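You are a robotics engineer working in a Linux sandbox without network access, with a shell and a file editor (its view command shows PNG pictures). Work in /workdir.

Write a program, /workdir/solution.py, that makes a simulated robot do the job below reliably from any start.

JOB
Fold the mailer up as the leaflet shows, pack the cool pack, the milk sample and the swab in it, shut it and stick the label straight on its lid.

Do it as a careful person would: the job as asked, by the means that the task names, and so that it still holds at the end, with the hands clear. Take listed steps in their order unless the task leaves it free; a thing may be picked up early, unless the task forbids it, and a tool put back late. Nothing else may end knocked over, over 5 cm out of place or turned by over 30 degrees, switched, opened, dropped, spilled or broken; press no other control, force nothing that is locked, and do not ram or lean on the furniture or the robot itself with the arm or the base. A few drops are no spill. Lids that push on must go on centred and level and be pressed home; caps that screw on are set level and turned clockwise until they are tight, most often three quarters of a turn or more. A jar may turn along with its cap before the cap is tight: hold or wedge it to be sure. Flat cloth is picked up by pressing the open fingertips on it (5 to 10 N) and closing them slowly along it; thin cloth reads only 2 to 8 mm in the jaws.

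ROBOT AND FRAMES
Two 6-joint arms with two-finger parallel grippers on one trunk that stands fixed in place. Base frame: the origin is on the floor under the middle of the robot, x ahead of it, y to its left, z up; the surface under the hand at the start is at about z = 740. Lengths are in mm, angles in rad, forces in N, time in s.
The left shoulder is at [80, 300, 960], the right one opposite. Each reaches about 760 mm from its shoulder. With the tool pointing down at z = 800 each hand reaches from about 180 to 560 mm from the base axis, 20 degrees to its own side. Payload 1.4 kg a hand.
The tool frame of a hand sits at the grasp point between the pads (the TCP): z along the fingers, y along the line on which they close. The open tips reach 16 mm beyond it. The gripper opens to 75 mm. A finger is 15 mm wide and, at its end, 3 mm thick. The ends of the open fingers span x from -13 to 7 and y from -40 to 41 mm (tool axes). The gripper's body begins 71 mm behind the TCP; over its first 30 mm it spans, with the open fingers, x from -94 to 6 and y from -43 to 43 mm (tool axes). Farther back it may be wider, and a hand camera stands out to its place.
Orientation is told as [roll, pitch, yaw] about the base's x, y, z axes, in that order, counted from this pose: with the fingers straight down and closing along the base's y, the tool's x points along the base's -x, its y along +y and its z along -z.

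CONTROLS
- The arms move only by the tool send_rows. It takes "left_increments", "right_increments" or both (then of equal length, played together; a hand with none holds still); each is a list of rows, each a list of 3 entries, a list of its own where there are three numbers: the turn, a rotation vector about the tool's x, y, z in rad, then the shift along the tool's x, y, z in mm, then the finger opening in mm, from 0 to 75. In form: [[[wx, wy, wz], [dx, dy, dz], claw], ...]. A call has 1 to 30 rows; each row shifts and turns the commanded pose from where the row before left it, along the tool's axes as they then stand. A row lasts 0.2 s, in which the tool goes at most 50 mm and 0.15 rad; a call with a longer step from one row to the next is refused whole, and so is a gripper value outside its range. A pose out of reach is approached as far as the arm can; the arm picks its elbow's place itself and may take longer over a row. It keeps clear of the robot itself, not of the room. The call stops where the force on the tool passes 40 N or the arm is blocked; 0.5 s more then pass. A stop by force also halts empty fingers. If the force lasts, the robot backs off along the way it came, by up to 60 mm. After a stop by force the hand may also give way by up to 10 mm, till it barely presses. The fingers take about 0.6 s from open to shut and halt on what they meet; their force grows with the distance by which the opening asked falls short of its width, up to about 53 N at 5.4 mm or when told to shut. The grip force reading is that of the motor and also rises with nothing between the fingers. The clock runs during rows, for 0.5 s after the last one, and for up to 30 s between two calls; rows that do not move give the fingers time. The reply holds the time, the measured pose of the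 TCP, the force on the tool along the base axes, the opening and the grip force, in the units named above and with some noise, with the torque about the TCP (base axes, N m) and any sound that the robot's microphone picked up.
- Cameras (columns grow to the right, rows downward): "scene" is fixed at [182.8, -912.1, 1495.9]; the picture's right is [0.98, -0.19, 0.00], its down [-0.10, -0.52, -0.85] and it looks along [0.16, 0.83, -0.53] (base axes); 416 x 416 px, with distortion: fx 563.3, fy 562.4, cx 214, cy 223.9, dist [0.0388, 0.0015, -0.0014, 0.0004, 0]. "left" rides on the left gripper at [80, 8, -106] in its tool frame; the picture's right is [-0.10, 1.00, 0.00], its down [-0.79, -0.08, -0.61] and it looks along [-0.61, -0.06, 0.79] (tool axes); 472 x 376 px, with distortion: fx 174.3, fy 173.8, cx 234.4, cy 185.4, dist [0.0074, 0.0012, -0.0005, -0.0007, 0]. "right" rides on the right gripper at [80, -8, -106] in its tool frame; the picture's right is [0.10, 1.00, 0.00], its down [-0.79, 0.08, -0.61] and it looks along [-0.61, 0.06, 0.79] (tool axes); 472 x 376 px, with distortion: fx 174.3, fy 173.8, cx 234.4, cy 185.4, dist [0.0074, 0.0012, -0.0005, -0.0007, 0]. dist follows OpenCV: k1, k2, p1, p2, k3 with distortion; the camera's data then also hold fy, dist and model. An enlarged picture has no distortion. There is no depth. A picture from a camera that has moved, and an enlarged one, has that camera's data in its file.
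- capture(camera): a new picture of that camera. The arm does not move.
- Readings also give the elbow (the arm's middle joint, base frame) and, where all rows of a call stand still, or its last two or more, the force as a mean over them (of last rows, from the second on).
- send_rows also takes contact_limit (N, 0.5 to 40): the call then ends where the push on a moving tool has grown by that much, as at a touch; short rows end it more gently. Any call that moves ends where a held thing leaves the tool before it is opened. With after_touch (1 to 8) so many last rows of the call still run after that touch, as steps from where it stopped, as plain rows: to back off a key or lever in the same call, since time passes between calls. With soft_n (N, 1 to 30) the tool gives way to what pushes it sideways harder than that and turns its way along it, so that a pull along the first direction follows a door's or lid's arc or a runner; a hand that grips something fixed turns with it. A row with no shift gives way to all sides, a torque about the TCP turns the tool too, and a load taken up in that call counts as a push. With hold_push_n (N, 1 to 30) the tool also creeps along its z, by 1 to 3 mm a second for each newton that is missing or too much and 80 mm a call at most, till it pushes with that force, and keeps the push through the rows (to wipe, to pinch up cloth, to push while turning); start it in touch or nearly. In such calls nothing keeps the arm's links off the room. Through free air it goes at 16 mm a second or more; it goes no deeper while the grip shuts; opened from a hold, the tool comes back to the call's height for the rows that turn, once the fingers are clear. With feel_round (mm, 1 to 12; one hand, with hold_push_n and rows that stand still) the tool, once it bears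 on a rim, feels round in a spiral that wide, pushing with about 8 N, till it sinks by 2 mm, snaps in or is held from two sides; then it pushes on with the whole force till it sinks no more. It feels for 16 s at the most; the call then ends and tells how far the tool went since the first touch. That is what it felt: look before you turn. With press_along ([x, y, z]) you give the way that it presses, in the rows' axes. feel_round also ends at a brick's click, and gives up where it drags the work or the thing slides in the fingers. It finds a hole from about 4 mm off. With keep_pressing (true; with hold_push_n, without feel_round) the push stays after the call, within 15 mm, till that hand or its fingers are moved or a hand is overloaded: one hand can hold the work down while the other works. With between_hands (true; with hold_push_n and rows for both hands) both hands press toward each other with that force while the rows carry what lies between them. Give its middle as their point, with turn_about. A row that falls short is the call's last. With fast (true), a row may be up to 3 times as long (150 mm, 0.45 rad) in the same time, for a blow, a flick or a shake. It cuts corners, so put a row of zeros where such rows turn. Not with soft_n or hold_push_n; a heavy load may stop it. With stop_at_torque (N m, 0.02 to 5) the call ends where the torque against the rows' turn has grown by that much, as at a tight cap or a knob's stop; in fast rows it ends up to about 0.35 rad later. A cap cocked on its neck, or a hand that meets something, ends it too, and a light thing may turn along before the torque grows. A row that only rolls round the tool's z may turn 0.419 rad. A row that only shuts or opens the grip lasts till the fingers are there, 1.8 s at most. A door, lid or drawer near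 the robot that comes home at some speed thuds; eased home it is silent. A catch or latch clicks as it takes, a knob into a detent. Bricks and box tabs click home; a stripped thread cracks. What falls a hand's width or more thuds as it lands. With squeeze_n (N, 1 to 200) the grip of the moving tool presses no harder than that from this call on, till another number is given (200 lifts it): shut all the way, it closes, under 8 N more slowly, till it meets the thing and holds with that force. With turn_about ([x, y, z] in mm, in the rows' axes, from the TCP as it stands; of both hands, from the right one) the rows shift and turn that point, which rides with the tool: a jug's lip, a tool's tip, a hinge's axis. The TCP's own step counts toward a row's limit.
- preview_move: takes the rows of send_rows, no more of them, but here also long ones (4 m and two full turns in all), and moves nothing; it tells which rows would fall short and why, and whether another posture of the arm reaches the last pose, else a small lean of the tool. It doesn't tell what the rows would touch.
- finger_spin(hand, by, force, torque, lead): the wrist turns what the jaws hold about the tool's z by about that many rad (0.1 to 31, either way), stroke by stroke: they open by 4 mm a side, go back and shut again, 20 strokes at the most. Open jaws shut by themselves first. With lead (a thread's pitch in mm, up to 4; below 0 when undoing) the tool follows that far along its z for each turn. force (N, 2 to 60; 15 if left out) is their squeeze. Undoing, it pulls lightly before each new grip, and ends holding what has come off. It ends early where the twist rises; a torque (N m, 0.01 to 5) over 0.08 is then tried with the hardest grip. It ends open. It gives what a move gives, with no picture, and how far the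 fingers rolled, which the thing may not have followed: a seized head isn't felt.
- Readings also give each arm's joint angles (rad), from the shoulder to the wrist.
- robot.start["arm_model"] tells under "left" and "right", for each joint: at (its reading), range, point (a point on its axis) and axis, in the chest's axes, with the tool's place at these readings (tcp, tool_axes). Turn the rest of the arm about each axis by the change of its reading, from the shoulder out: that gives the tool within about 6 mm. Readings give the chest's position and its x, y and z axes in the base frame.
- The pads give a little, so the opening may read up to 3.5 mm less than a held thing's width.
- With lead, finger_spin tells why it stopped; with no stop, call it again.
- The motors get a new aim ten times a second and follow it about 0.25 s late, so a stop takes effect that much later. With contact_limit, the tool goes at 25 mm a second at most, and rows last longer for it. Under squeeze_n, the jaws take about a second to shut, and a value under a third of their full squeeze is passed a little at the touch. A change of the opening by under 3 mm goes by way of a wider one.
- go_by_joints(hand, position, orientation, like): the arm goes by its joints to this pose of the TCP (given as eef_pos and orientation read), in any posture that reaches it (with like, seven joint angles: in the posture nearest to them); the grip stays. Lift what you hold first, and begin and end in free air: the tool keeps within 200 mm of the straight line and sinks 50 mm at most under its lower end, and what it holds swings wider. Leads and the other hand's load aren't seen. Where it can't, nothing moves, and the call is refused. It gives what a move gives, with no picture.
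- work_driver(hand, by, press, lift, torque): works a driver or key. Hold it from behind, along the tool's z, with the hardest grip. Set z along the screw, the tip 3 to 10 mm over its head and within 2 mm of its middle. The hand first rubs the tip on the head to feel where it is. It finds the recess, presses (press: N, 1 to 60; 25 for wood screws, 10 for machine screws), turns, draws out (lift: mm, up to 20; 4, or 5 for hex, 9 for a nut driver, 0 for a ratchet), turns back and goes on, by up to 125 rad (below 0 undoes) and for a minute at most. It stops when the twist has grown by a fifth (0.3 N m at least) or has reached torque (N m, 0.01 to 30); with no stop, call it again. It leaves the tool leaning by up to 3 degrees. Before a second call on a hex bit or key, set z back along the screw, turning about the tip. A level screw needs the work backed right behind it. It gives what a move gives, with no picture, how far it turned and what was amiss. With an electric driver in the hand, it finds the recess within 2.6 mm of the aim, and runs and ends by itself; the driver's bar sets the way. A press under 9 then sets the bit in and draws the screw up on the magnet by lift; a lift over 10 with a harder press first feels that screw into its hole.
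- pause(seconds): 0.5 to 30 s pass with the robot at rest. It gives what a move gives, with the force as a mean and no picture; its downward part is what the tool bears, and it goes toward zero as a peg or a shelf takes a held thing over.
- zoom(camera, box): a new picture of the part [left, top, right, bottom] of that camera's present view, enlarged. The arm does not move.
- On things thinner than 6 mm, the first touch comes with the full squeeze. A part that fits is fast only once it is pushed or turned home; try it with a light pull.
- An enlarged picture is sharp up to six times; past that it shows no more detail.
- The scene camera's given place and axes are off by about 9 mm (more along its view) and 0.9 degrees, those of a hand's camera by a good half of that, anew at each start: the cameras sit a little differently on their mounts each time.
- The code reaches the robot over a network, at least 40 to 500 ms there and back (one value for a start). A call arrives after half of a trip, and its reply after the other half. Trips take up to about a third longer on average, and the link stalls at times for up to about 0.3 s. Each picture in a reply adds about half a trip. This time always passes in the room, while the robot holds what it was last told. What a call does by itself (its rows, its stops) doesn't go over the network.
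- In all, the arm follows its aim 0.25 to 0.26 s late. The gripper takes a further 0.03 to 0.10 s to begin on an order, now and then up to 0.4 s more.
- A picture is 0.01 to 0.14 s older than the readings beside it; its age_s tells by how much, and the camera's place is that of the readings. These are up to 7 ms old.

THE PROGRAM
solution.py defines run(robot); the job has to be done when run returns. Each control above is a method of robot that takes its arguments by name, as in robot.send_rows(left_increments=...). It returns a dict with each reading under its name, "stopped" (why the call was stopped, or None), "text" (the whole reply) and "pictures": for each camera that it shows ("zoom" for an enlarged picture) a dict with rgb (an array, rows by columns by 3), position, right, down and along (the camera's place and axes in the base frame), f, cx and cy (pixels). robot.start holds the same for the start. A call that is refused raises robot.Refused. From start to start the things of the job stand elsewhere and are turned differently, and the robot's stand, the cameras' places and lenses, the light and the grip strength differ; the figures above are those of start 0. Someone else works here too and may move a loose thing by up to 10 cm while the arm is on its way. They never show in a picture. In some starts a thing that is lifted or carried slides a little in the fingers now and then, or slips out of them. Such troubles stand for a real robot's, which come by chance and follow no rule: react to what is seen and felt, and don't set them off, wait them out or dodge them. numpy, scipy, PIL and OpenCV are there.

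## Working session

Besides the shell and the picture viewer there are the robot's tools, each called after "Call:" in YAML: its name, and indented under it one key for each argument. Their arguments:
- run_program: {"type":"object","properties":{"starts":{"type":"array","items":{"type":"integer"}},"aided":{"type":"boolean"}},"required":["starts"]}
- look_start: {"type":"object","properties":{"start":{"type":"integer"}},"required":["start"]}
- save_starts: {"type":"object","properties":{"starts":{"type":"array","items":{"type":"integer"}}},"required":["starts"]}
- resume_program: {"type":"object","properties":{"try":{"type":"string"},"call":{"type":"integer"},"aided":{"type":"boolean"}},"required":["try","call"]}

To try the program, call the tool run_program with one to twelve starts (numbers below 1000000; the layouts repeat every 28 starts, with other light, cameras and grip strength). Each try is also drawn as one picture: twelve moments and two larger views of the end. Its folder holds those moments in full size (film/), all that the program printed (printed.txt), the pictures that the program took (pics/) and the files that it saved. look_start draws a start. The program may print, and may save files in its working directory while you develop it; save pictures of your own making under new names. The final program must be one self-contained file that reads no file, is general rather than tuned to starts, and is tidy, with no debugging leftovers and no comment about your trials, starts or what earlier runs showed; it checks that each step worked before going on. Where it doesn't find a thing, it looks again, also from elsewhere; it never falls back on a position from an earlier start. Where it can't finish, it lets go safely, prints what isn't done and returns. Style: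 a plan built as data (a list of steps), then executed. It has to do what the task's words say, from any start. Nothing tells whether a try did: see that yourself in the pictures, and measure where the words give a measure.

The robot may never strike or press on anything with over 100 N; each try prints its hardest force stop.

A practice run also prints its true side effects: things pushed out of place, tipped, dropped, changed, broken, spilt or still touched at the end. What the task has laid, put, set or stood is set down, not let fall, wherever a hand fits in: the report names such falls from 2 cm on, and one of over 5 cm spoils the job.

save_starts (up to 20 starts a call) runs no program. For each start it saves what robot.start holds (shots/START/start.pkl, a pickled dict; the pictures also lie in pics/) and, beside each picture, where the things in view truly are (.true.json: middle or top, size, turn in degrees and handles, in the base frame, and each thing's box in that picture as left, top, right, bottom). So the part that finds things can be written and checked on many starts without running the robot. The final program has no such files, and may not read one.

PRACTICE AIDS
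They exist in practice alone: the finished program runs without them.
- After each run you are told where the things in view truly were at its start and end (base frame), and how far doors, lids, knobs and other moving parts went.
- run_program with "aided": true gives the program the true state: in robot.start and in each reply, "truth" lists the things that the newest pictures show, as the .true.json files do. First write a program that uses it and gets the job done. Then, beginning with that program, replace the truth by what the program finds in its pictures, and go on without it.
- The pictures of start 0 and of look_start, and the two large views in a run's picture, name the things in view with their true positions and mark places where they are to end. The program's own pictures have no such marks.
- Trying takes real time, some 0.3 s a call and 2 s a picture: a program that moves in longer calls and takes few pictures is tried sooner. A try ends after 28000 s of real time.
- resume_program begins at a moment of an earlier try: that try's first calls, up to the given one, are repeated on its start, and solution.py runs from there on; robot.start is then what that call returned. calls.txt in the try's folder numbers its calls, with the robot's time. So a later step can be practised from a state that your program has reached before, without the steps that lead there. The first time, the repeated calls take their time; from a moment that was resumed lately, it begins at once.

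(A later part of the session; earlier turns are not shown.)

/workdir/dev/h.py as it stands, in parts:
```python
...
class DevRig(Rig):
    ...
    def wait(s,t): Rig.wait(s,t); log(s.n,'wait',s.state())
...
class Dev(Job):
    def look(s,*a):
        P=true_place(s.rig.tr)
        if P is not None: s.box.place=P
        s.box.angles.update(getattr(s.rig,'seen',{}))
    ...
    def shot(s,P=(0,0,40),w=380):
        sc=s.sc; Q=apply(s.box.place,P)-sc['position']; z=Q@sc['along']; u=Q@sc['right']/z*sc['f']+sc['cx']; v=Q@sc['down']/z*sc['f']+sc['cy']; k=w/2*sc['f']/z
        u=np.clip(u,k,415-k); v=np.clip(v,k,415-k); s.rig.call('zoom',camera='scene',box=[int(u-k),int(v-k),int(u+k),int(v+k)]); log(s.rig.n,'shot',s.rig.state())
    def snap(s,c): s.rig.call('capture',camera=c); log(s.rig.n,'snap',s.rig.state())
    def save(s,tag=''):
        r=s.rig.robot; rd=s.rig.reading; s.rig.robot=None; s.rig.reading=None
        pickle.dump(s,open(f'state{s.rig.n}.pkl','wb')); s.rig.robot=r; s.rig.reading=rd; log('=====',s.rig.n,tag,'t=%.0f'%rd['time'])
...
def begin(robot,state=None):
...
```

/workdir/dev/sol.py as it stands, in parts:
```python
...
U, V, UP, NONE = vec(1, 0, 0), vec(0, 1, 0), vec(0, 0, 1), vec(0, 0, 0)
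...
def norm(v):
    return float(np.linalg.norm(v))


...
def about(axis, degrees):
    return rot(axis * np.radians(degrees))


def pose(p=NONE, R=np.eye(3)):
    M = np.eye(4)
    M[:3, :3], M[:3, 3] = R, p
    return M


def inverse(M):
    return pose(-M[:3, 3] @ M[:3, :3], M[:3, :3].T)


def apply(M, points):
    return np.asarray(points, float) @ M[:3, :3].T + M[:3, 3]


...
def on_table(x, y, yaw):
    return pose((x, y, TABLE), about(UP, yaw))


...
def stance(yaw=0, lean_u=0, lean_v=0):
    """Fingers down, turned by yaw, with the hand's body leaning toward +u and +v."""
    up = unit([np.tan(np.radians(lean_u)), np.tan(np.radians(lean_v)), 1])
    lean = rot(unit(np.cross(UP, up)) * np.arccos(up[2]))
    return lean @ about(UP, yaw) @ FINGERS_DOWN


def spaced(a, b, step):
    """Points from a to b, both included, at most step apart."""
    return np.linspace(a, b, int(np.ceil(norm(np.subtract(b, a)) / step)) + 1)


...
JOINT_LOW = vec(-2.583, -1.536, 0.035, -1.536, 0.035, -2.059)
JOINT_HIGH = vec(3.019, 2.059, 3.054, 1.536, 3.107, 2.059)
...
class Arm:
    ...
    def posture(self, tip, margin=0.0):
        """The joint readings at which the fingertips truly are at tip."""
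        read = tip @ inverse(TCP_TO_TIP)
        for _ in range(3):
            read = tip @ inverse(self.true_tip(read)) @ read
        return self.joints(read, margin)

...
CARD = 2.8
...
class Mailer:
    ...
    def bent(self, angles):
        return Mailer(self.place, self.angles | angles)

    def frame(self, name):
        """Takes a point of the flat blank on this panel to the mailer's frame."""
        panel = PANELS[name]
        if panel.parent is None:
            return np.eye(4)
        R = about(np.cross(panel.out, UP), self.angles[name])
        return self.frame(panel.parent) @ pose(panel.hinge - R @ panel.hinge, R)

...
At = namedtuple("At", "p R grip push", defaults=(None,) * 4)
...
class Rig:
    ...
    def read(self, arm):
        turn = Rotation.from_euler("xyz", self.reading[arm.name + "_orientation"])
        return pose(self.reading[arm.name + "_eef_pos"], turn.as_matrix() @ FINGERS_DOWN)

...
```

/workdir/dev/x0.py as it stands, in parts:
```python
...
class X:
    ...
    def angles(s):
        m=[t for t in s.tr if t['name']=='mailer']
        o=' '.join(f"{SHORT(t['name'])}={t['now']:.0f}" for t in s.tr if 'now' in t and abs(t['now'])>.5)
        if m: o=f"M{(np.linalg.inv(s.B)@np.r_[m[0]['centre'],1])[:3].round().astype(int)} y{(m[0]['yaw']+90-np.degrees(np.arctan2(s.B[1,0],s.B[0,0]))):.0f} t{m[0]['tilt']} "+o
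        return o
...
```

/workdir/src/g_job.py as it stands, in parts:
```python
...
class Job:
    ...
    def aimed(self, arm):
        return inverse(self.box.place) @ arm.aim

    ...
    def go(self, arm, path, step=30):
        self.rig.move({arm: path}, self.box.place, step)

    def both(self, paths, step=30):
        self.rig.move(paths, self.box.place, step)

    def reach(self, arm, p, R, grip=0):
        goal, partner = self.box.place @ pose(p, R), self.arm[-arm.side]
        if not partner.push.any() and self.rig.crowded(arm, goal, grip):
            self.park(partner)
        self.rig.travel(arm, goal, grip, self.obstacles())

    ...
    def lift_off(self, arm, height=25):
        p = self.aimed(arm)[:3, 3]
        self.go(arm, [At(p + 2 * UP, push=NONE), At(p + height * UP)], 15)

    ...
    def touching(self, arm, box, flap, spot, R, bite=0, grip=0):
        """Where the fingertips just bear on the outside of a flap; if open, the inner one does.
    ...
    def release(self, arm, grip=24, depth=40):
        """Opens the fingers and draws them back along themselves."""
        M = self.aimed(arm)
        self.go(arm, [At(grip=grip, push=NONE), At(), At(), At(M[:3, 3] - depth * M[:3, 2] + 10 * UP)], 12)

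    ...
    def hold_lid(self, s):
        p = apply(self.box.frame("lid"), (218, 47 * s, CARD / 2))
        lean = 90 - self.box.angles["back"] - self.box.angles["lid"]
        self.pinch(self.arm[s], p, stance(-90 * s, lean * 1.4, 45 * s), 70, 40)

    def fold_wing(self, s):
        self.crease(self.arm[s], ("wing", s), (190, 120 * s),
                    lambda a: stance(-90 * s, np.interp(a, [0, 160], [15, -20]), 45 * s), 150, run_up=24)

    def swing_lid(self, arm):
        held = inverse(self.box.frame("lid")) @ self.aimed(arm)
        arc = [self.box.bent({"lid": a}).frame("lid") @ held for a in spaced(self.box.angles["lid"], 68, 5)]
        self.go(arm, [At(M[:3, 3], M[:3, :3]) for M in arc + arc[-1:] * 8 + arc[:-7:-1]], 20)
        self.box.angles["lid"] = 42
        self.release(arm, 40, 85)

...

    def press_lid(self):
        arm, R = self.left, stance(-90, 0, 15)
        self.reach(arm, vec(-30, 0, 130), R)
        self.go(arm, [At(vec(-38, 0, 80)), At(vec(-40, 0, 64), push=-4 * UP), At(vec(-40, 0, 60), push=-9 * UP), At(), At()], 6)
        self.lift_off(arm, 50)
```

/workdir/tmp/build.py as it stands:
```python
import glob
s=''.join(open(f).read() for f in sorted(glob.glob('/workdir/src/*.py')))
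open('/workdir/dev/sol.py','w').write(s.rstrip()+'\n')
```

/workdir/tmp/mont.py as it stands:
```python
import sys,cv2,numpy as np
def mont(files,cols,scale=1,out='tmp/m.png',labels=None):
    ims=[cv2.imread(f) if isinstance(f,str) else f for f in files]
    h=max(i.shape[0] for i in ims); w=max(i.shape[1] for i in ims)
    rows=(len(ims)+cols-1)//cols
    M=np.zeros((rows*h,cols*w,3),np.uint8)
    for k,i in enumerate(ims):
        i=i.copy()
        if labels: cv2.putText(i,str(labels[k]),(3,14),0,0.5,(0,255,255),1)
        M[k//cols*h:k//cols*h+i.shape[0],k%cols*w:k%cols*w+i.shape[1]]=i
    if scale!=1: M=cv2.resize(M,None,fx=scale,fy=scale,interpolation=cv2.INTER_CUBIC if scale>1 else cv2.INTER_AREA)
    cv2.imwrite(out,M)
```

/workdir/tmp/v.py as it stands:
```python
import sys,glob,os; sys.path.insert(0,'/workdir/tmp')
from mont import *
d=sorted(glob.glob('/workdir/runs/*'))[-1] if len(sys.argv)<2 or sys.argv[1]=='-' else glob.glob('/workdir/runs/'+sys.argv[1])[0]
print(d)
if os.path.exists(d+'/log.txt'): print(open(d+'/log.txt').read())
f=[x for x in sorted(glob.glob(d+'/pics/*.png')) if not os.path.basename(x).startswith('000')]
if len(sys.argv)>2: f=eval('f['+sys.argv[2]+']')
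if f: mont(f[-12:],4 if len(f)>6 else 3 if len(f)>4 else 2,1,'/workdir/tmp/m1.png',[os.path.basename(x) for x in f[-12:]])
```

View /workdir/tmp/m1.png

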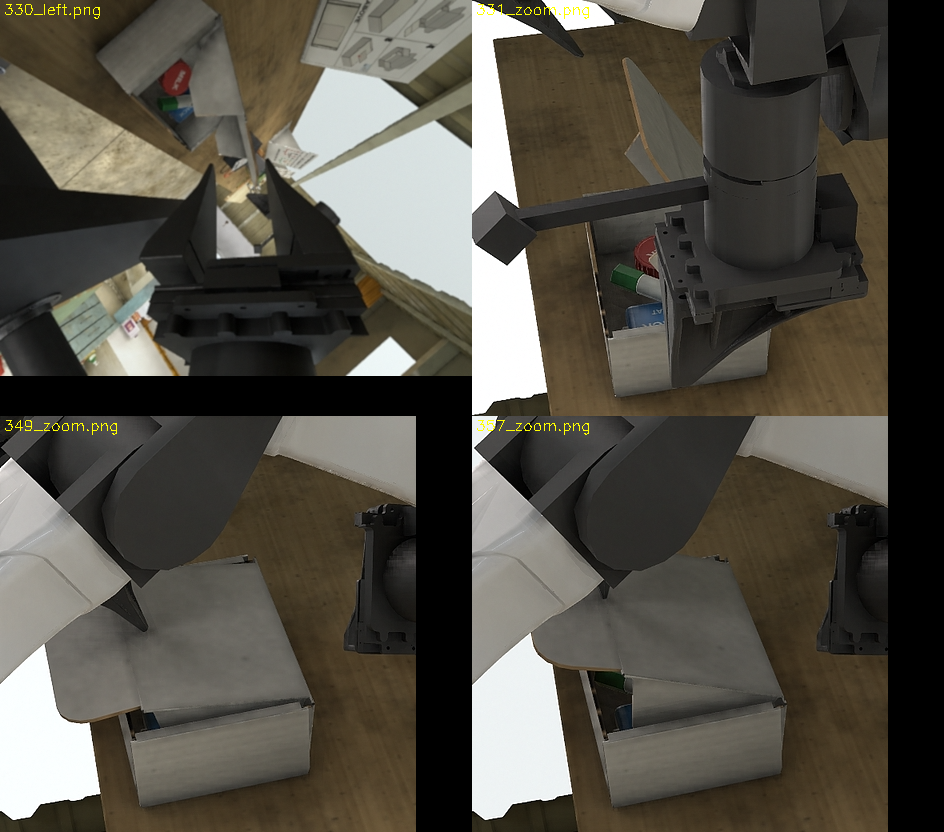

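```bash
cd /workdir; python - <<'E'
s=open('src/g_job.py').read()
a=s.index('    def swing_lid'); b=s.index('    def press_lid')
s=s[:a]+'''    def back_up(self):
        """Sets the right fingertips behind the back wall, so that the box can't slide away."""
        R = stance(0, 22, -58)
        self.behind = self.touching(self.right, self.box, "back", (103, -8), R)
        self.reach(self.right, self.behind + 20 * U, R)
        self.go(self.right, [At(self.behind)], 6)

    def backing(self, force):
        return At(self.behind - 0.4 * force * U, push=-force * U)

    def fold_tuck(self):
        arm, peak = self.left, 108
        grip = pose((260, 20, CARD / 2), (inverse(self.box.frame("lid")) @ self.aimed(arm))[:3, :3])

        def at(angle, force):
            M = self.box.bent({"tuck": angle}).frame("tuck") @ grip
            return At(M[:3, 3] + 0.4 * force * U, M[:3, :3], 0, force * U), self.backing(force)

        self.go(arm, [At(grip=18), At(), At(), At(at(0, 0)[0].p), At(grip=0), At(), At(), At()], 12)
        pairs = [at(a, 0.4 + a / 90) for a in spaced(0, peak, 6)] + [(At(), At())] * 20
        self.both(dict(zip((arm, self.right), zip(*pairs + [at(a, 0) for a in spaced(peak, 0.6 * peak, 6)]))), 20)
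        self.box.angles["tuck"] = 0.6 * peak
        self.release(arm, 24, 65)

    def tuck_in(self):
        arm, rest = self.left, self.box.angles["tuck"]
        rise = 180 - self.box.angles["back"] - self.box.angles["lid"]

        def at(rise, tuck, press, drag, lean):
            box, R = self.box.bent({"lid": 180 - self.box.angles["back"] - rise, "tuck": tuck}), stance(-90, lean, 30)
            push = box.frame("tuck")[:3, :3] @ (-drag, 0, press)
            return (At(self.touching(arm, box, "tuck", (279, -8), R) + push * (0.4, 0.4, 0.1), R, 0, push),
                    self.backing(max(push[0], 0)))

        keys = [(rise + 10, rest, 0, 0, 5), (rise - 10, rest, 0.5, 0, 0), (68, rest + 3, 0.7, 0, -5),
                (50, rest + 6, 1, 0.3, -10), (41, 76, 1.4, 0.7, -16), (38, 87, 2.6, 1.2, -22), (37, 99, 3.7, 1, -24),
                (36, 110, 5, 0.5, -24), (30, 109, 5, -0.5, -26), (23, 104, 4.5, -1, -28)]
        pairs = [at(*key) for a, b in zip(keys, keys[1:]) for key in np.linspace(a, b, 4)[:-1]] + [at(*keys[-1])]
        self.reach(arm, pairs[0][0].p, pairs[0][0].R)
        self.both(dict(zip((arm, self.right), zip(*pairs))), 8)
        self.both({arm: [At(push=NONE), At(pairs[-1][0].p - 20 * U + 10 * UP)],
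                   self.right: [At(push=NONE), At(self.behind + 20 * U)]}, 8)
        self.box.angles.update({"lid": 72, "tuck": 102})

'''+s[b:]
s=s.replace('45 * s), 150, run_up=24)','45 * s), 142, run_up=24)')
open('src/g_job.py','w').write(s)
E
python tmp/build.py
cat > solution.py <<'E'
import sys; sys.path.insert(0,'/workdir/dev')
from h import *
@guarded
def run(robot):
    j=begin(robot,('043',263)); j.rig.chop=0; 
    try:
        j.release(j.right,40,50); j.look()
        j.hold_lid(1); j.fold_wing(-1); j.look(); j.back_up(); j.save(); j.rig.chop=10; j.fold_tuck(); j.look(); j.snap('left'); j.shot((0,0,90),330); j.save()
        j.rig.chop=3
        j.tuck_in(); j.look(); j.shot((0,0,60),300); j.save(); j.press_lid(); j.look(); j.rig.wait(10); j.save()
    finally: j.shot((0,0,60),300)
E
python dev/dry.py
```

```text
pinch left hand,link,box,joint,table [ 40. 182.   1.  20. 165.] at [ 75.  47. 160.]
back_up right hand,link,box,joint,table [ 40. 171.   8.  30.  29.] at [70. -8. 45.]
--
fold_tuck left hand,link,box,joint,table [ 40. 159.   2.  27. 165.] at [ 79.  20. 201.]
["sol.Trouble: the left hand can't reach [412 38 920]", 'joints:201 < posture:235 < command:239 < move:460 < move:47 < both:579 < fold_tuck:883 < run:8 < run:88']
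```

```bash
cd /workdir; cat > tmp/a.py <<'E'
import sys,os; os.chdir('/workdir/tmp'); sys.path.insert(0,'/workdir/dev')
from h import *
j=pickle.load(open('/workdir/runs/043_start22/state263.pkl','rb'))
a=j.left
for x in (370,420):
 j.box.place=on_table(x,0,0)
 for yaw in (-90,90):
  for lv in (30,45,60,75,90):
    o=[]
    R=j.box.frame('lid')[:3,:3].T@about(V,6)@about(U,-lv)@stance(yaw)
    for th in (0,30,60,75,90,105):
        M=j.box.place@j.box.bent({'tuck':th}).frame('tuck')@pose((260,20,1.4),R)
        try:
            q=a.posture(M,-1); m=np.minimum(q-JOINT_LOW,JOINT_HIGH-q); o.append(f'{np.degrees(m.min()):.0f}/{m.argmin()}')
        except Trouble: o.append('-')
    print(x,yaw,lv,o)
E
python tmp/a.py
```

```text
370 -90 30 ['11/3', '60/3', '42/2', '31/2', '5/3', '-25/3']
370 -90 45 ['30/3', '61/5', '35/2', '26/2', '-1/3', '-27/3']
370 -90 60 ['33/4', '44/4', '33/2', '22/3', '-3/3', '-25/3']
370 -90 75 ['20/4', '28/4', '32/3', '15/3', '-3/3', '-18/3']
370 -90 90 ['14/4', '15/3', '6/3', '2/3', '-3/3', '-6/3']
370 90 30 ['3/5', '2/5', '8/5', '14/5', '-0/3', '-28/3']
370 90 45 ['3/5', '4/5', '11/5', '17/5', '0/3', '-22/3']
370 90 60 ['-2/5', '2/5', '11/5', '17/5', '4/3', '-13/3']
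370 90 75 ['-21/5', '-8/5', '6/5', '14/5', '8/3', '-3/3']
370 90 90 ['-51/5', '-43/5', '-13/5', '2/5', '10/3', '10/3']
420 -90 30 ['-5/3', '56/3', '51/2', '40/2', '10/3', '-18/3']
420 -90 45 ['17/3', '58/5', '45/2', '33/3', '5/3', '-19/3']
420 -90 60 ['32/4', '42/4', '44/2', '27/3', '4/3', '-16/3']
420 -90 75 ['19/4', '26/4', '32/4', '22/3', '5/3', '-9/3']
420 -90 90 ['13/4', '14/4', '13/3', '9/3', '5/3', '2/3']
420 90 30 ['5/5', '5/5', '11/5', '16/5', '7/3', '-19/3']
420 90 45 ['5/5', '6/5', '13/5', '18/5', '8/3', '-13/3']
420 90 60 ['1/5', '4/5', '12/5', '17/5', '12/3', '-4/3']
420 90 75 ['-17/5', '-6/5', '8/5', '15/5', '16/3', '6/3']
420 90 90 ['-51/5', '-43/5', '-13/5', '2/5', '13/4', '13/4']
```

```bash
cd /workdir; sed -i 's/arm, peak = self.left, 108/arm, peak = self.left, 86/; s/\[(At(), At())\] \* 20/[(At(), At())] * 25/' src/g_job.py; python tmp/build.py; python dev/dry.py
```

```text
pinch left hand,link,box,joint,table [ 40. 182.   1.  20. 165.] at [ 75.  47. 160.]
back_up right hand,link,box,joint,table [ 40. 171.   8.  30.  29.] at [70. -8. 45.]
--
fold_tuck left hand,link,box,joint,table [ 40. 159.   2.  27. 165.] at [ 79.  20. 201.]
fold_tuck left hand,link,box,joint,table [ 40. 159.   2.   9. 149.] at [ 58.  20. 194.]
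fold_tuck right hand,link,box,joint,table [ 40. 159.   7.  30.  29.] at [70. -8. 45.]
--
tuck_in right hand,link,box,joint,table [ 40. 123.   6.  29.  29.] at [68. -8. 45.]
tuck_in right hand,link,box,joint,table [ 40. 153.   6.  30.  29.] at [90. -8. 45.]
--
press_lid left hand,link,box,joint,table [ 36.  87.   1.  38. 132.] at [-40.   0.  60.]
lift_off left hand,link,box,joint,table [ 36.  87.   1.  42. 133.] at [-40.   0. 110.]
--
[" !! ['']", '289 wait ']
```

Call:
resume_program:
  try: "043_start22"
  call: 263
  aided: true

```text
start 22: the program ran to its end; ended at 693 s after 42 calls; force stops 0; side effects: none; picture: runs/045_start22/film.png
truly, at the start (base frame, mm): mailer middle [349.0, -43.0, 741.0], turned -87.0 degrees; cool pack middle [464.0, 271.0, 750.0], turned -148.0 degrees; mailer inside top [353.0, -42.0, 743.0], turned -87.0 degrees; milk sample middle [408.0, 379.0, 757.0], turned -151.0 degrees; swab middle [607.0, 174.0, 748.0], turned -168.0 degrees; label middle [401.0, -408.0, 815.0], turned -126.0 degrees; mailer left inner wall middle [339.0, 146.0, 741.0], turned to 0.0 degrees (shut 90.0, open 0.0); mailer front wall middle [260.0, -47.0, 741.0], turned to -0.0 degrees (shut 90.0, open 0.0); mailer left wall top middle [341.0, 113.0, 741.0], turned to 0.0 degrees (shut 90.0, open 0.0); mailer right front ear middle [267.0, -161.0, 741.0], turned to -0.0 degrees (shut 90.0, open 0.0); mailer left outer wall middle [343.0, 79.0, 741.0], turned to -0.0 degrees (shut 90.0, open 0.0); mailer left front ear middle [255.0, 66.0, 741.0], turned to -0.0 degrees (shut 90.0, open 0.0); mailer left back ear middle [431.0, 76.0, 741.0], turned to 0.0 degrees (shut 90.0, open 0.0); mailer right outer wall middle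 [355.0, -164.0, 741.0], turned to -0.0 degrees (shut 90.0, open 0.0); mailer right wall top middle [357.0, -198.0, 741.0], turned to 0.0 degrees (shut 90.0, open 0.0); mailer back wall middle [439.0, -38.0, 741.0], turned to -0.0 degrees (shut 90.0, open 0.0)
truly, at the end (base frame, mm): mailer middle [387.0, 3.0, 741.0], turned -99.0 degrees; cool pack middle [382.0, -31.0, 753.0], turned 172.0 degrees; mailer inside top [391.0, 3.0, 743.0], turned -99.0 degrees; milk sample middle [389.0, 39.0, 760.0], turned -161.0 degrees; swab middle [381.0, -15.0, 771.0], turned 131.0 degrees; label middle [401.0, -408.0, 815.0], turned -126.0 degrees; mailer back wall middle [448.0, -6.0, 772.0], turned to 84.2 degrees (shut 90.0, open 0.0); mailer lid middle [432.0, -3.0, 856.0], turned to 26.1 degrees (shut 90.0, open 0.0); mailer tuck flap middle [386.0, 3.0, 917.0], turned to 55.0 degrees (shut 90.0, open 0.0); mailer right back ear middle [409.0, -89.0, 773.0], turned to 89.5 degrees (shut 90.0, open 0.0); mailer front wall middle [328.0, 12.0, 772.0], turned to 88.7 degrees (shut 90.0, open 0.0); mailer right lid wing middle [399.0, -77.0, 849.0], turned to 95.3 degrees (shut 90.0, open 0.0); mailer left back ear middle [435.0, 85.0, 773.0], turned to 89.5 degrees (shut 90.0, open 0.0); mailer right inner wall middle [374.0, -80.0, 773.0], turned to 90.5 degrees (shut 90.0, open 0.0); mailer right wall top middle [374.0, -83.0, 803.0], turned to 88.9 degrees (shut 90.0, open 0.0); mailer right outer wall middle [373.0, -87.0, 772.0], turned to 89.5 degrees (shut 90.0, open 0.0)
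truly, parts that move: mailer left inner wall turns from 90 (shut) to 0 (open) degrees: 0 at the start, 0 to 90.6 on the way, 90.6 at the end; mailer front wall turns from 90 (shut) to 0 (open) degrees: -0 at the start, -0 to 88.7 on the way, 88.7 at the end; mailer left wall top turns from 90 (shut) to 0 (open) degrees: 0 at the start, 0 to 88.7 on the way, 88.6 at the end; mailer right front ear turns from 90 (shut) to 0 (open) degrees: -0 at the start, -0 to 89.5 on the way, 89.5 at the end; mailer left outer wall turns from 90 (shut) to 0 (open) degrees: -0 at the start, -0 to 89.5 on the way, 89.5 at the end; mailer left front ear turns from 90 (shut) to 0 (open) degrees: -0 at the start, -0 to 89.5 on the way, 89.5 at the end; mailer left back ear turns from 90 (shut) to 0 (open) degrees: 0 at the start, 0 to 89.5 on the way, 89.5 at the end; mailer right outer wall turns from 90 (shut) to 0 (open) degrees: -0 at the start, -0 to 89.5 on the way, 89.5 at the end
```

```bash
cd /workdir; python tmp/v.py -
```

```text
/workdir/runs/045_start22
264 release r[76 -109 244]e[1 1 1]F[0 -0 1]g40.1 | 
267 pinch l[74 46 161]e[-1 -1 1]F[1 0 0]g2.1 | M[-2 1]y-2 
270 crease r[51 -46 138]e[6 3 4]F[1 1 1] | M[-4 4]y-2 rw=162
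271 wait M[-3 4]y-3 
272 crease r[38 -102 134]e[0 -1 -1]F[-0 0 0] | rw=96
274 travel r[90 -8 45]e[1 -0 1]F[0 1 0] | M[-3 4]y-3 
275 back_up r[69 -10 42]e[-0 -2 -2]F[0 2 -0] | M[-3 4]y-3 
===== 275 t=623
276 fold_tuck l[80 20 202]e[-0 0 1]F[1 -0 -1]g2.1 | M[-3 4]y-3 tuck=2 lid=-2
277 fold_tuck l[58 16 195]e[-2 -4 1]F[3 1 0]g2.1 r[69 -9 43]e[-1 -1 -1]F[-1 0 0] | t1 M[0 -2]y-2 tuck=50 lid=0
278 fold_tuck l[52 17 177]e[-2 -3 -4]F[-2 3 2]g2.1 r[68 -9 43]e[-1 -1 -2]F[-1 -0 0] | t1 M[-1 -4]y-1 tuck=85
279 fold_tuck l[51 17 177]e[-2 -3 -4]F[-1 3 2]g2.1 r[68 -8 43]e[-1 -0 -1]F[-1 -0 0] | t1 M[-1 -4]y-1 
280 fold_tuck l[51 17 177]e[-2 -3 -4]F[-1 3 2]g2.1 r[68 -8 43]e[-1 -0 -1]F[-1 -0 0] | t1 M[-1 -4]y-1 
281 fold_tuck l[59 18 194]e[-1 -2 0]F[-2 3 2]g2.1 r[71 -9 44]e[1 -1 -0]F[-0 1 -0] | t1 M[1 -2]y-1 tuck=53
282 release l[27 65 238]e[-0 -1 1]F[0 -0 -0]g23.9 | M[1 -2]y-1 tuck=49
283 snap 
284 shot 
===== 284 t=643
287 tuck_in l[42 -8 210]e[-0 -0 -1]F[-0 1 1] r[71 -9 45]e[1 -1 1]F[-0 1 -0] | lid=3
288 tuck_in l[-2 -8 195]e[3 -0 1]F[-1 -0 -0] r[71 -9 45]e[1 -1 1]F[-0 1 -0] | t2 tuck=64 lid=14
289 tuck_in l[-38 -8 164]e[5 -0 0]F[-1 1 2] r[70 -9 44]e[1 -1 -0]F[-1 1 -0] | tuck=66 back=86 lid=32
290 tuck_in l[-57 -7 129]e[1 1 2]F[2 -1 -3] r[68 -9 43]e[-2 -1 -2]F[-1 -0 0] | tuck=76 lid=47
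291 tuck_in l[-55 -6 109]e[3 2 2]F[4 -2 -4] r[67 -9 43]e[-2 -1 -1]F[-2 0 0] | tuck=89 lid=52
292 tuck_in l[-47 -7 100]e[5 1 3]F[4 -1 -3] r[66 -9 43]e[-3 -1 -2]F[-2 1 0] | tuck=105 lid=50
293 tuck_in l[-33 -9 98]e[12 -1 7]F[2 -1 -3] r[60 -9 44]e[-8 -1 -0]F[-1 1 1] | M[-7 -1]y0 tuck=61 lid=22 lw=102
294 tuck_in l[-30 -9 90]e[14 -1 9]F[2 -1 -3] r[59 -9 44]e[-9 -1 -1]F[-1 -0 1] | M[-9 -1]y-1 tuck=71 lid=21
295 tuck_in l[-37 -8 75]e[12 -0 7]F[0 0 0] r[59 -9 45]e[-9 -1 0]F[-1 0 1] | M[-9 -1]y-1 lid=25 tuck=78
296 tuck_in l[-40 -8 70]e[10 0 6]F[2 -1 -2] r[59 -10 45]e[-9 -2 0]F[-1 0 0] | M[-9 -1]y-1 lid=28
297 tuck_in l[-71 -8 75]e[-0 -0 0]F[1 -0 -1] r[89 -9 45]e[-0 -1 1]F[-1 0 -0] | M[-9 -1]y-1 lid=26 tuck=55
298 shot 
===== 298 t=670
300 travel l[-33 2 131]e[-3 2 1]F[1 -0 -3] | M[5 1]y-2 back=84 tuck=65 lid=22
301 press_lid l[-47 5 57]e[-7 5 -3]F[1 -0 -5] | M[23 0]y-5 lid=36 tuck=94
302 press_lid l[-47 5 57]e[-7 5 -3]F[1 -0 -5] | M[23 0]y-5 
303 lift_off l[-41 1 110]e[-1 1 -0]F[0 -0 -0] | M[25 -1]y-6 lid=26 tuck=55
304 wait 
===== 304 t=693
305 shot 
```

View /workdir/tmp/m1.png

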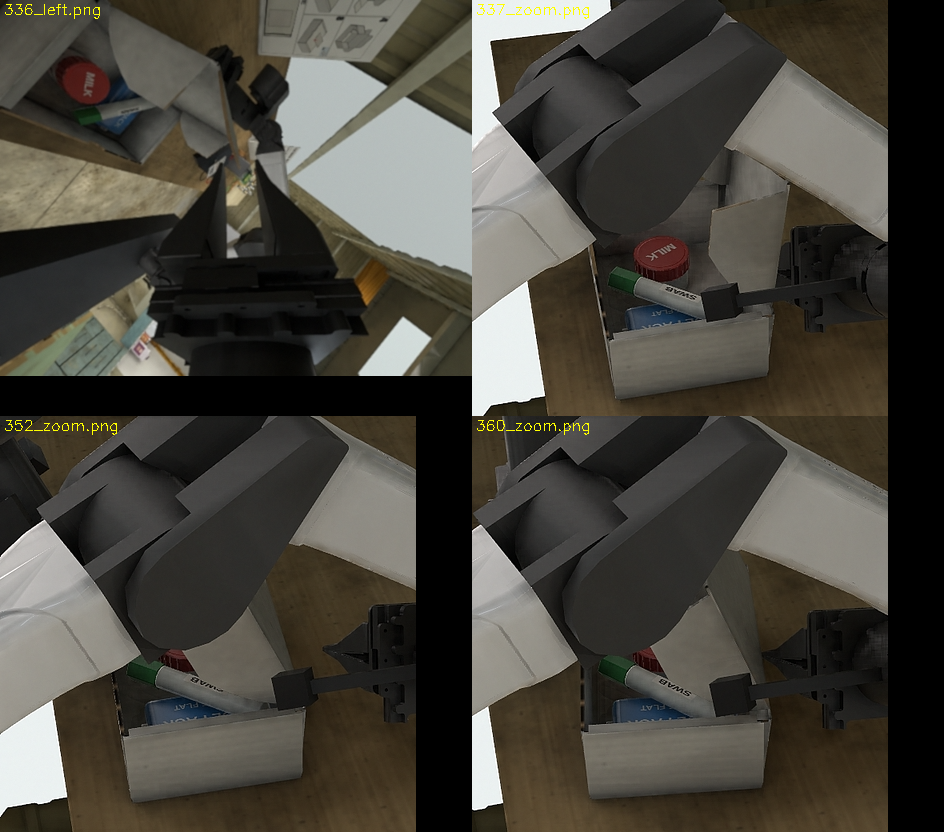

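```bash
cd /workdir; python - <<'E'
s=open('src/g_job.py').read()
a=s.index('    def tuck_in'); b=s.index('    def press_lid')
s=s[:a]+'''    def tuck_in(self):
        """Straddles the lid's front edge: one finger steers the tuck in, the other keeps the lid down."""
        arm, rest = self.left, self.box.angles["tuck"]
        rise = 180 - self.box.angles["back"] - self.box.angles["lid"]

        def at(rise, tuck, wider, force, down):
            box = self.box.bent({"lid": 180 - self.box.angles["back"] - rise, "tuck": tuck})
            near, far = apply(box.frame("tuck"), (277, -8, 0)), apply(box.frame("lid"), (199, -8, 0))
            lean = np.degrees(np.arctan2(near[2] - far[2], far[0] - near[0]))
            across, grip = about(V, min(lean, 8))[:, 0], min(norm(far - near) + wider, 74)
            p = near + across * grip / 2 if lean > 8 else far - across * grip / 2
            R = about(V, min(lean, 8)) @ about(U, -15) @ stance(-90)
            return At(p + 0.4 * force * U, R, grip, force * U - down * UP), self.backing(force)

        keys = [(rise + 10, rest, 0, 0, 0), (rise - 10, rest + 5, 0, 0, 0.5), (68, rest + 10, 0, 0, 1), (52, 68, 0, 0.3, 1.5),
                (42, 80, 0, 1, 2), (37, 95, 0, 1.6, 2), (36, 108, 0, 2, 2), (29, 108, 0, 2, 2), (23, 105, 0, 1.5, 2),
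                (20, 104, 20, 0, 2), (10, 100, 20, 0, 3), (0, 95, 20, 0, 5), (-3, 92, 20, 0, 9)]
        pairs = [at(*key) for a, b in zip(keys, keys[1:]) for key in np.linspace(a, b, 4)[:-1]] + [at(*keys[-1])]
        self.reach(arm, pairs[0][0].p, pairs[0][0].R, pairs[0][0].grip)
        self.both(dict(zip((arm, self.right), zip(*pairs))), 8)
        self.rig.wait(3)
        self.go(self.right, [At(self.behind + 20 * U)], 8)
        self.lift_off(arm, 50)
'''
open('src/g_job.py','w').write(s)
E
python tmp/build.py
cat > solution.py <<'E'
import sys; sys.path.insert(0,'/workdir/dev')
from h import *
@guarded
def run(robot):
    j=begin(robot,('045',284)); j.rig.chop=3
    try:
        j.tuck_in(); j.look(); j.rig.wait(20); j.save()
    finally: j.shot((0,0,60),300)
E
python dev/dry.py
```

```text
["sol.Trouble: the left hand can't reach [612 -86 1033]", 'joints:201 < posture:235 < sidings:516 < route:533 < travel:550 < reach:585 < tuck_in:905 < run:7 < run:88']
```

Call:
resume_program:
  try: "045_start22"
  call: 284
  aided: true

```text
start 22: the program ran to its end; ended at 644 s after 1 calls; force stops 0; side effects: ms box back is still touched; picture: runs/046_start22/film.png
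truly, at the start (base frame, mm): mailer middle [349.0, -43.0, 741.0], turned -87.0 degrees; cool pack middle [464.0, 271.0, 750.0], turned -148.0 degrees; mailer inside top [353.0, -42.0, 743.0], turned -87.0 degrees; milk sample middle [408.0, 379.0, 757.0], turned -151.0 degrees; swab middle [607.0, 174.0, 748.0], turned -168.0 degrees; label middle [401.0, -408.0, 815.0], turned -126.0 degrees; mailer left inner wall middle [339.0, 146.0, 741.0], turned to 0.0 degrees (shut 90.0, open 0.0); mailer front wall middle [260.0, -47.0, 741.0], turned to -0.0 degrees (shut 90.0, open 0.0); mailer left wall top middle [341.0, 113.0, 741.0], turned to 0.0 degrees (shut 90.0, open 0.0); mailer right front ear middle [267.0, -161.0, 741.0], turned to -0.0 degrees (shut 90.0, open 0.0); mailer left outer wall middle [343.0, 79.0, 741.0], turned to -0.0 degrees (shut 90.0, open 0.0); mailer left front ear middle [255.0, 66.0, 741.0], turned to -0.0 degrees (shut 90.0, open 0.0); mailer left back ear middle [431.0, 76.0, 741.0], turned to 0.0 degrees (shut 90.0, open 0.0); mailer right outer wall middle [355.0, -164.0, 741.0], turned to -0.0 degrees (shut 90.0, open 0.0); mailer right wall top middle [357.0, -198.0, 741.0], turned to 0.0 degrees (shut 90.0, open 0.0); mailer back wall middle [439.0, -38.0, 741.0], turned to -0.0 degrees (shut 90.0, open 0.0)
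truly, at the end (base frame, mm): mailer middle [370.0, 5.0, 741.0], turned -91.0 degrees; cool pack middle [370.0, -28.0, 753.0], turned 179.0 degrees; mailer inside top [374.0, 5.0, 743.0], turned -91.0 degrees; milk sample middle [368.0, 40.0, 760.0], turned -153.0 degrees; swab middle [367.0, -13.0, 771.0], turned 139.0 degrees; label middle [401.0, -408.0, 815.0], turned -126.0 degrees; mailer back wall middle [432.0, 4.0, 772.0], turned to 84.2 degrees (shut 90.0, open 0.0); mailer lid middle [441.0, 4.0, 859.0], turned to -0.4 degrees (shut 90.0, open 0.0); mailer right back ear middle [404.0, -83.0, 773.0], turned to 89.5 degrees (shut 90.0, open 0.0); mailer right lid wing middle [417.0, -73.0, 863.0], turned to 95.5 degrees (shut 90.0, open 0.0); mailer right inner wall middle [368.0, -78.0, 773.0], turned to 90.5 degrees (shut 90.0, open 0.0); mailer right wall top middle [368.0, -82.0, 803.0], turned to 88.9 degrees (shut 90.0, open 0.0); mailer tuck flap middle [429.0, 4.0, 936.0], turned to 48.8 degrees (shut 90.0, open 0.0); mailer right outer wall middle [368.0, -86.0, 772.0], turned to 89.5 degrees (shut 90.0, open 0.0); mailer left back ear middle [407.0, 92.0, 773.0], turned to 89.5 degrees (shut 90.0, open 0.0); mailer left lid wing middle [421.0, 79.0, 863.0], turned to 101.9 degrees (shut 90.0, open 0.0)
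truly, parts that move: mailer left inner wall turns from 90 (shut) to 0 (open) degrees: 0 at the start, 0 to 90.6 on the way, 90.6 at the end; mailer front wall turns from 90 (shut) to 0 (open) degrees: -0 at the start, -0 to -0 on the way, -0 at the end; mailer left wall top turns from 90 (shut) to 0 (open) degrees: 0 at the start, 0 to 88.7 on the way, 88.7 at the end; mailer right front ear turns from 90 (shut) to 0 (open) degrees: -0 at the start, -0 to 89.5 on the way, 89.5 at the end; mailer left outer wall turns from 90 (shut) to 0 (open) degrees: -0 at the start, -0 to 89.5 on the way, 89.5 at the end; mailer left front ear turns from 90 (shut) to 0 (open) degrees: -0 at the start, -0 to 89.5 on the way, 89.5 at the end; mailer left back ear turns from 90 (shut) to 0 (open) degrees: 0 at the start, 0 to 89.5 on the way, 89.5 at the end; mailer right outer wall turns from 90 (shut) to 0 (open) degrees: -0 at the start, -0 to 89.5 on the way, 89.5 at the end
```

```bash
cd /workdir; python tmp/v.py -
```

```text
/workdir/runs/046_start22
285 shot 
sol.Trouble: the left hand can't reach [612 -86 1033]
joints:201 < posture:235 < sidings:516 < route:533 < travel:550 < reach:585 < tuck_in:905 < run:7 < run:88
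```

View /workdir/tmp/m1.png

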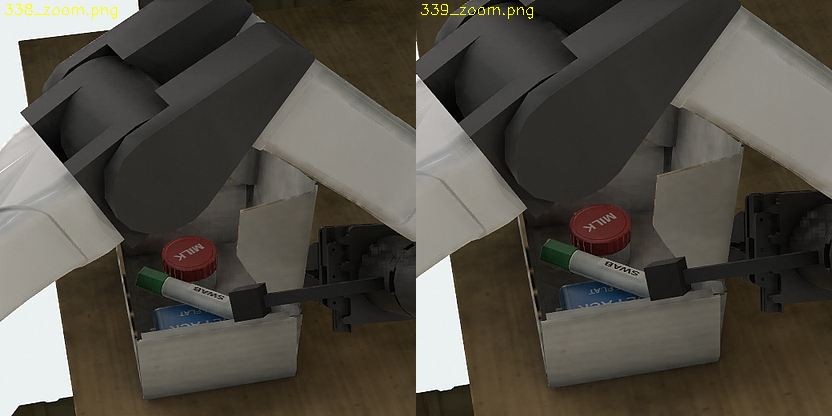

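```bash
cd /workdir; sed -i 's/min(lean, 8)/min(lean, -6)/g; s/if lean > 8 else/if lean > -6 else/; s/about(U, -15) @ stance(-90)/about(U, -22) @ stance(-90)/' src/g_job.py; python tmp/build.py; python dev/dry.py
```

```text
tuck_in left hand,link,box,joint,table [ 40. 107.   1.   6.  36.] at [-36.  -8.  30.]
tuck_in right hand,link,box,joint,table [ 40. 107.   8.  30.  29.] at [70. -8. 45.]
lift_off left hand,link,box,joint,table [ 40. 180.   6.  33.  36.] at [-36.  -8.  80.]
--
[" !! ['']", '292 wait ']
```

```bash
cd /workdir; python - <<'E'
s=open('src/g_job.py').read()
a=s.index('        def at(rise, tuck, wider'); b=s.index('        pairs = [at(*key) for a, b in zip(keys, keys[1:]) for key in np.linspace(a, b, 4)')
s=s[:a]+'''        def at(rise, tuck, free, force, down):
            box = self.box.bent({"lid": 180 - self.box.angles["back"] - rise, "tuck": tuck})
            near, far = apply(box.frame("tuck"), (273, -8, 0)), apply(box.frame("lid"), (203, -8, 0))
            lean = np.degrees(np.arctan2(near[2] - far[2], far[0] - near[0]))
            tilt = about(V, np.interp(free, [0, 1], [min(lean, -10), -10]))
            grip = np.interp(free, [0, 1], [norm(far - near), 66])
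            p = near + tilt[:, 0] * grip / 2 if lean > -10 else far - tilt[:, 0] * grip / 2
            return (At(p + 0.4 * force * U, tilt @ about(U, -25) @ stance(-90), grip, force * U - down * UP),
                    self.backing(force))

        keys = [(rise + 10, rest, 0, 0, 0), (rise - 10, rest + 5, 0, 0, 0.5), (68, rest + 10, 0, 0, 1), (52, 68, 0, 0.3, 1.5),
                (42, 80, 0, 1, 2), (37, 95, 0, 1.6, 2), (36, 108, 0, 2, 2), (29, 108, 0, 2, 2), (23, 105, 0, 1.5, 2),
                (20, 104, 1, 0, 2), (10, 100, 1, 0, 3), (0, 95, 1, 0, 5), (-3, 92, 1, 0, 9)]
'''+s[b:]
open('src/g_job.py','w').write(s)
E
python tmp/build.py; python dev/dry.py
```

```text
tuck_in left hand,link,box,joint,table [ 40. 112.   1.  23. 108.] at [-50.  -8.  53.]
tuck_in right hand,link,box,joint,table [ 40. 112.   8.  30.  29.] at [70. -8. 45.]
--
[" !! ['']", '292 wait ']
```

Call:
resume_program:
  try: "045_start22"
  call: 284
  aided: true

```text
start 22: the program ran to its end; ended at 701 s after 20 calls; force stops 0; side effects: none; picture: runs/047_start22/film.png
truly, at the start (base frame, mm): mailer middle [349.0, -43.0, 741.0], turned -87.0 degrees; cool pack middle [464.0, 271.0, 750.0], turned -148.0 degrees; mailer inside top [353.0, -42.0, 743.0], turned -87.0 degrees; milk sample middle [408.0, 379.0, 757.0], turned -151.0 degrees; swab middle [607.0, 174.0, 748.0], turned -168.0 degrees; label middle [401.0, -408.0, 815.0], turned -126.0 degrees; mailer left inner wall middle [339.0, 146.0, 741.0], turned to 0.0 degrees (shut 90.0, open 0.0); mailer front wall middle [260.0, -47.0, 741.0], turned to -0.0 degrees (shut 90.0, open 0.0); mailer left wall top middle [341.0, 113.0, 741.0], turned to 0.0 degrees (shut 90.0, open 0.0); mailer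 right front ear middle [267.0, -161.0, 741.0], turned to -0.0 degrees (shut 90.0, open 0.0); mailer left outer wall middle [343.0, 79.0, 741.0], turned to -0.0 degrees (shut 90.0, open 0.0); mailer left front ear middle [255.0, 66.0, 741.0], turned to -0.0 degrees (shut 90.0, open 0.0); mailer left back ear middle [431.0, 76.0, 741.0], turned to 0.0 degrees (shut 90.0, open 0.0); mailer right outer wall middle [355.0, -164.0, 741.0], turned to -0.0 degrees (shut 90.0, open 0.0); mailer right wall top middle [357.0, -198.0, 741.0], turned to 0.0 degrees (shut 90.0, open 0.0); mailer back wall middle [439.0, -38.0, 741.0], turned to -0.0 degrees (shut 90.0, open 0.0)
truly, at the end (base frame, mm): mailer middle [371.0, 5.0, 741.0], turned -92.0 degrees; cool pack middle [371.0, -29.0, 753.0], turned 179.0 degrees; mailer inside top [375.0, 5.0, 743.0], turned -92.0 degrees; milk sample middle [370.0, 40.0, 760.0], turned -154.0 degrees; swab middle [369.0, -13.0, 771.0], turned 138.0 degrees; label middle [401.0, -408.0, 815.0], turned -126.0 degrees; mailer back wall middle [433.0, 3.0, 772.0], turned to 84.3 degrees (shut 90.0, open 0.0); mailer lid middle [379.0, 5.0, 800.0], turned to 98.0 degrees (shut 90.0, open 0.0); mailer front wall middle [311.0, 7.0, 772.0], turned to 88.7 degrees (shut 90.0, open 0.0); mailer tuck flap middle [318.0, 7.0, 771.0], turned to 80.7 degrees (shut 90.0, open 0.0); mailer right back ear middle [404.0, -84.0, 773.0], turned to 89.5 degrees (shut 90.0, open 0.0); mailer right lid wing middle [376.0, -72.0, 777.0], turned to 95.4 degrees (shut 90.0, open 0.0); mailer right inner wall middle [368.0, -79.0, 773.0], turned to 90.5 degrees (shut 90.0, open 0.0); mailer right wall top middle [368.0, -82.0, 803.0], turned to 88.9 degrees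 (shut 90.0, open 0.0); mailer right outer wall middle [368.0, -86.0, 772.0], turned to 89.5 degrees (shut 90.0, open 0.0); mailer left wall top middle [374.0, 93.0, 803.0], turned to 88.6 degrees (shut 90.0, open 0.0)
truly, parts that move: mailer left inner wall turns from 90 (shut) to 0 (open) degrees: 0 at the start, 0 to 0 on the way, 0 at the end; mailer front wall turns from 90 (shut) to 0 (open) degrees: -0 at the start, -0 to 88.7 on the way, 88.7 at the end; mailer left wall top turns from 90 (shut) to 0 (open) degrees: 0 at the start, 0 to 88.6 on the way, 88.6 at the end; mailer right front ear turns from 90 (shut) to 0 (open) degrees: -0 at the start, -0 to 89.5 on the way, 89.5 at the end; mailer left outer wall turns from 90 (shut) to 0 (open) degrees: -0 at the start, -0 to -0 on the way, -0 at the end; mailer left front ear turns from 90 (shut) to 0 (open) degrees: -0 at the start, -0 to 89.5 on the way, 89.5 at the end; mailer left back ear turns from 90 (shut) to 0 (open) degrees: 0 at the start, 0 to 89.5 on the way, 89.5 at the end; mailer right outer wall turns from 90 (shut) to 0 (open) degrees: -0 at the start, -0 to 89.5 on the way, 89.5 at the end
```

```bash
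cd /workdir; python tmp/v.py -
```

```text
/workdir/runs/047_start22
287 tuck_in l[77 -8 208]e[2 0 -1]F[-1 0 2]g64.7 r[71 -9 45]e[1 -1 0]F[-0 1 -0] | lid=5
288 tuck_in l[33 -8 192]e[4 -0 1]F[-1 0 0]g62.9 r[71 -9 45]e[1 -1 0]F[-0 1 -0] | back=86 tuck=63 lid=17
289 tuck_in l[-5 -8 161]e[-1 0 0]F[0 -0 -2]g61.1 r[70 -9 44]e[1 -1 -0]F[-0 1 -0] | tuck=66 lid=37
290 tuck_in l[-23 -7 131]e[-2 1 1]F[2 -1 -4]g57.4 r[69 -8 44]e[-0 -0 -0]F[-0 0 0] | tuck=71 lid=51
291 tuck_in l[-30 -6 110]e[-6 2 -1]F[4 -1 -6]g51.7 r[68 -9 44]e[-1 -1 -1]F[-1 0 0] | tuck=80 lid=60
292 tuck_in l[-31 -6 101]e[-9 2 -3]F[6 -1 -6]g45.5 r[68 -9 44]e[-1 -1 -1]F[-2 0 0] | tuck=91 lid=64
293 tuck_in l[-31 -6 93]e[-8 2 -3]F[8 -2 -8]g44.0 r[68 -9 44]e[-1 -1 -0]F[-2 1 -0] | tuck=98 lid=67
294 tuck_in l[-33 -5 83]e[-6 3 -3]F[7 -2 -6]g44.0 r[69 -9 44]e[-0 -1 -0]F[-2 1 -0] | M[2 -1]y-1 tuck=98 lid=72
295 tuck_in l[-40 -6 84]e[-0 2 0]F[2 -1 -5]g59.0 r[69 -9 44]e[-1 -1 -1]F[1 1 0] | tuck=97
296 tuck_in l[-46 -7 79]e[1 1 2]F[1 -1 -7]g66.5 r[71 -9 45]e[1 -1 0]F[1 2 -0] | tuck=96 lid=78
297 tuck_in l[-50 -7 63]e[0 1 1]F[0 -1 -6]g66.5 r[71 -9 45]e[1 -1 0]F[1 2 -0] | tuck=88 lid=90
298 tuck_in l[-52 -5 54]e[-1 3 -0]F[1 -1 -10]g66.0 r[71 -9 45]e[1 -1 0]F[1 2 -0] | tuck=83 lid=96
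299 tuck_in l[-50 -5 53]e[0 3 -0]F[0 -1 -11]g66.1 r[71 -9 45]e[1 -1 0]F[1 2 -0] | back=84 tuck=81 lid=98
300 wait 
301 tuck_in r[90 -9 44]e[-0 -1 -1]F[1 1 0] | 
303 wait 
===== 303 t=700
304 shot 
```

View /workdir/tmp/m1.png

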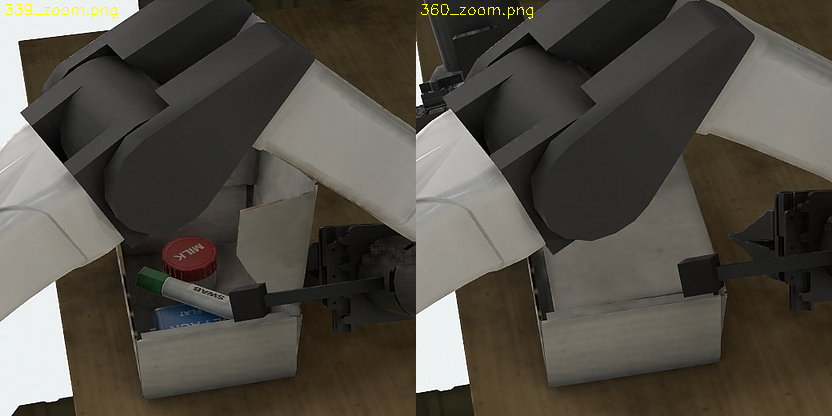

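```bash
cd /workdir; python - <<'E'
import pickle,json,glob
L=pickle.load(open('tmp/layouts.pkl','rb'))
for k,v in L[22].items():
    if 'label' in k or 'lid' in k or k=='mailer': print(v)
for i in range(28):
    l=L[i].get('label'); f=L[i].get('label feeder')
    print(i,l and (l['centre'],l['yaw'],l['size']),f and (f['centre'],f['yaw']))
j=None
import sys; sys.path.insert(0,'dev')
import os; os.chdir('tmp')
from h import *
j=pickle.load(open('/workdir/runs/047_start22/state303.pkl','rb'))
for t in j.rig.tr:
    if 'label' in t['name'] or 'goal' in t['name']: print(t)
E
```

```text
{'name': 'mailer', 'centre': [349.0, -43.0, 741.0], 'size': [181.0, 118.0, 3.0], 'yaw': -87.0, 'tilt': 0, 'foot_top_z': [740.0, 743.0], 'box': [12, 55, 150, 147]}
{'name': 'label', 'centre': [401.0, -408.0, 815.0], 'size': [60.0, 90.0, 0.0], 'yaw': -126.0, 'tilt': 0, 'foot_top_z': [814.0, 816.0]}
0 ([495.0, -201.0, 815.0], -89.0, [60.0, 90.0, 0.0]) None
1 ([498.0, -356.0, 815.0], -96.0, [60.0, 90.0, 0.0]) None
2 ([239.0, -478.0, 815.0], -68.0, [60.0, 90.0, 0.0]) None
3 ([467.0, -400.0, 815.0], -55.0, [60.0, 90.0, 0.0]) None
4 ([485.0, -282.0, 815.0], -130.0, [60.0, 90.0, 0.0]) None
5 ([415.0, -405.0, 815.0], -115.0, [60.0, 90.0, 0.0]) None
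6 ([374.0, -502.0, 815.0], -61.0, [60.0, 90.0, 0.0]) None
7 ([358.0, -398.0, 815.0], -78.0, [60.0, 90.0, 0.0]) None
8 ([398.0, -356.0, 815.0], -109.0, [60.0, 90.0, 0.0]) None
9 ([496.0, -418.0, 815.0], -81.0, [60.0, 90.0, 0.0]) None
10 ([535.0, -385.0, 815.0], -75.0, [60.0, 90.0, 0.0]) None
11 ([408.0, -363.0, 815.0], -109.0, [60.0, 90.0, 0.0]) None
12 ([440.0, -296.0, 815.0], -96.0, [60.0, 90.0, 0.0]) ([478.0, -300.0, 777.0], -96.0)
13 ([375.0, -403.0, 815.0], -84.0, [60.0, 90.0, 0.0]) None
14 ([512.0, -341.0, 815.0], -101.0, [60.0, 90.0, 0.0]) None
15 ([536.0, -360.0, 815.0], -91.0, [60.0, 90.0, 0.0]) None
16 ([606.0, -245.0, 815.0], -81.0, [60.0, 90.0, 0.0]) None
17 ([552.0, -466.0, 815.0], -87.0, [60.0, 90.0, 0.0]) None
18 ([524.0, -260.0, 815.0], -91.0, [60.0, 90.0, 0.0]) None
19 ([422.0, -390.0, 815.0], -106.0, [60.0, 90.0, 0.0]) None
20 ([342.0, -446.0, 815.0], -122.0, [60.0, 90.0, 0.0]) None
21 ([533.0, -410.0, 815.0], -56.0, [60.0, 90.0, 0.0]) None
22 ([401.0, -408.0, 815.0], -126.0, [60.0, 90.0, 0.0]) None
23 ([571.0, -226.0, 815.0], -121.0, [60.0, 90.0, 0.0]) None
24 ([436.0, -439.0, 815.0], -102.0, [60.0, 90.0, 0.0]) None
25 ([509.0, -223.0, 815.0], -116.0, [60.0, 90.0, 0.0]) None
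26 ([498.0, -419.0, 815.0], -117.0, [60.0, 90.0, 0.0]) None
27 ([519.0, -383.0, 815.0], -52.0, [60.0, 90.0, 0.0]) NoneTraceback (most recent call last):
  File "<stdin>", line 11, in <module>
ModuleNotFoundError: No module named 'h'
```

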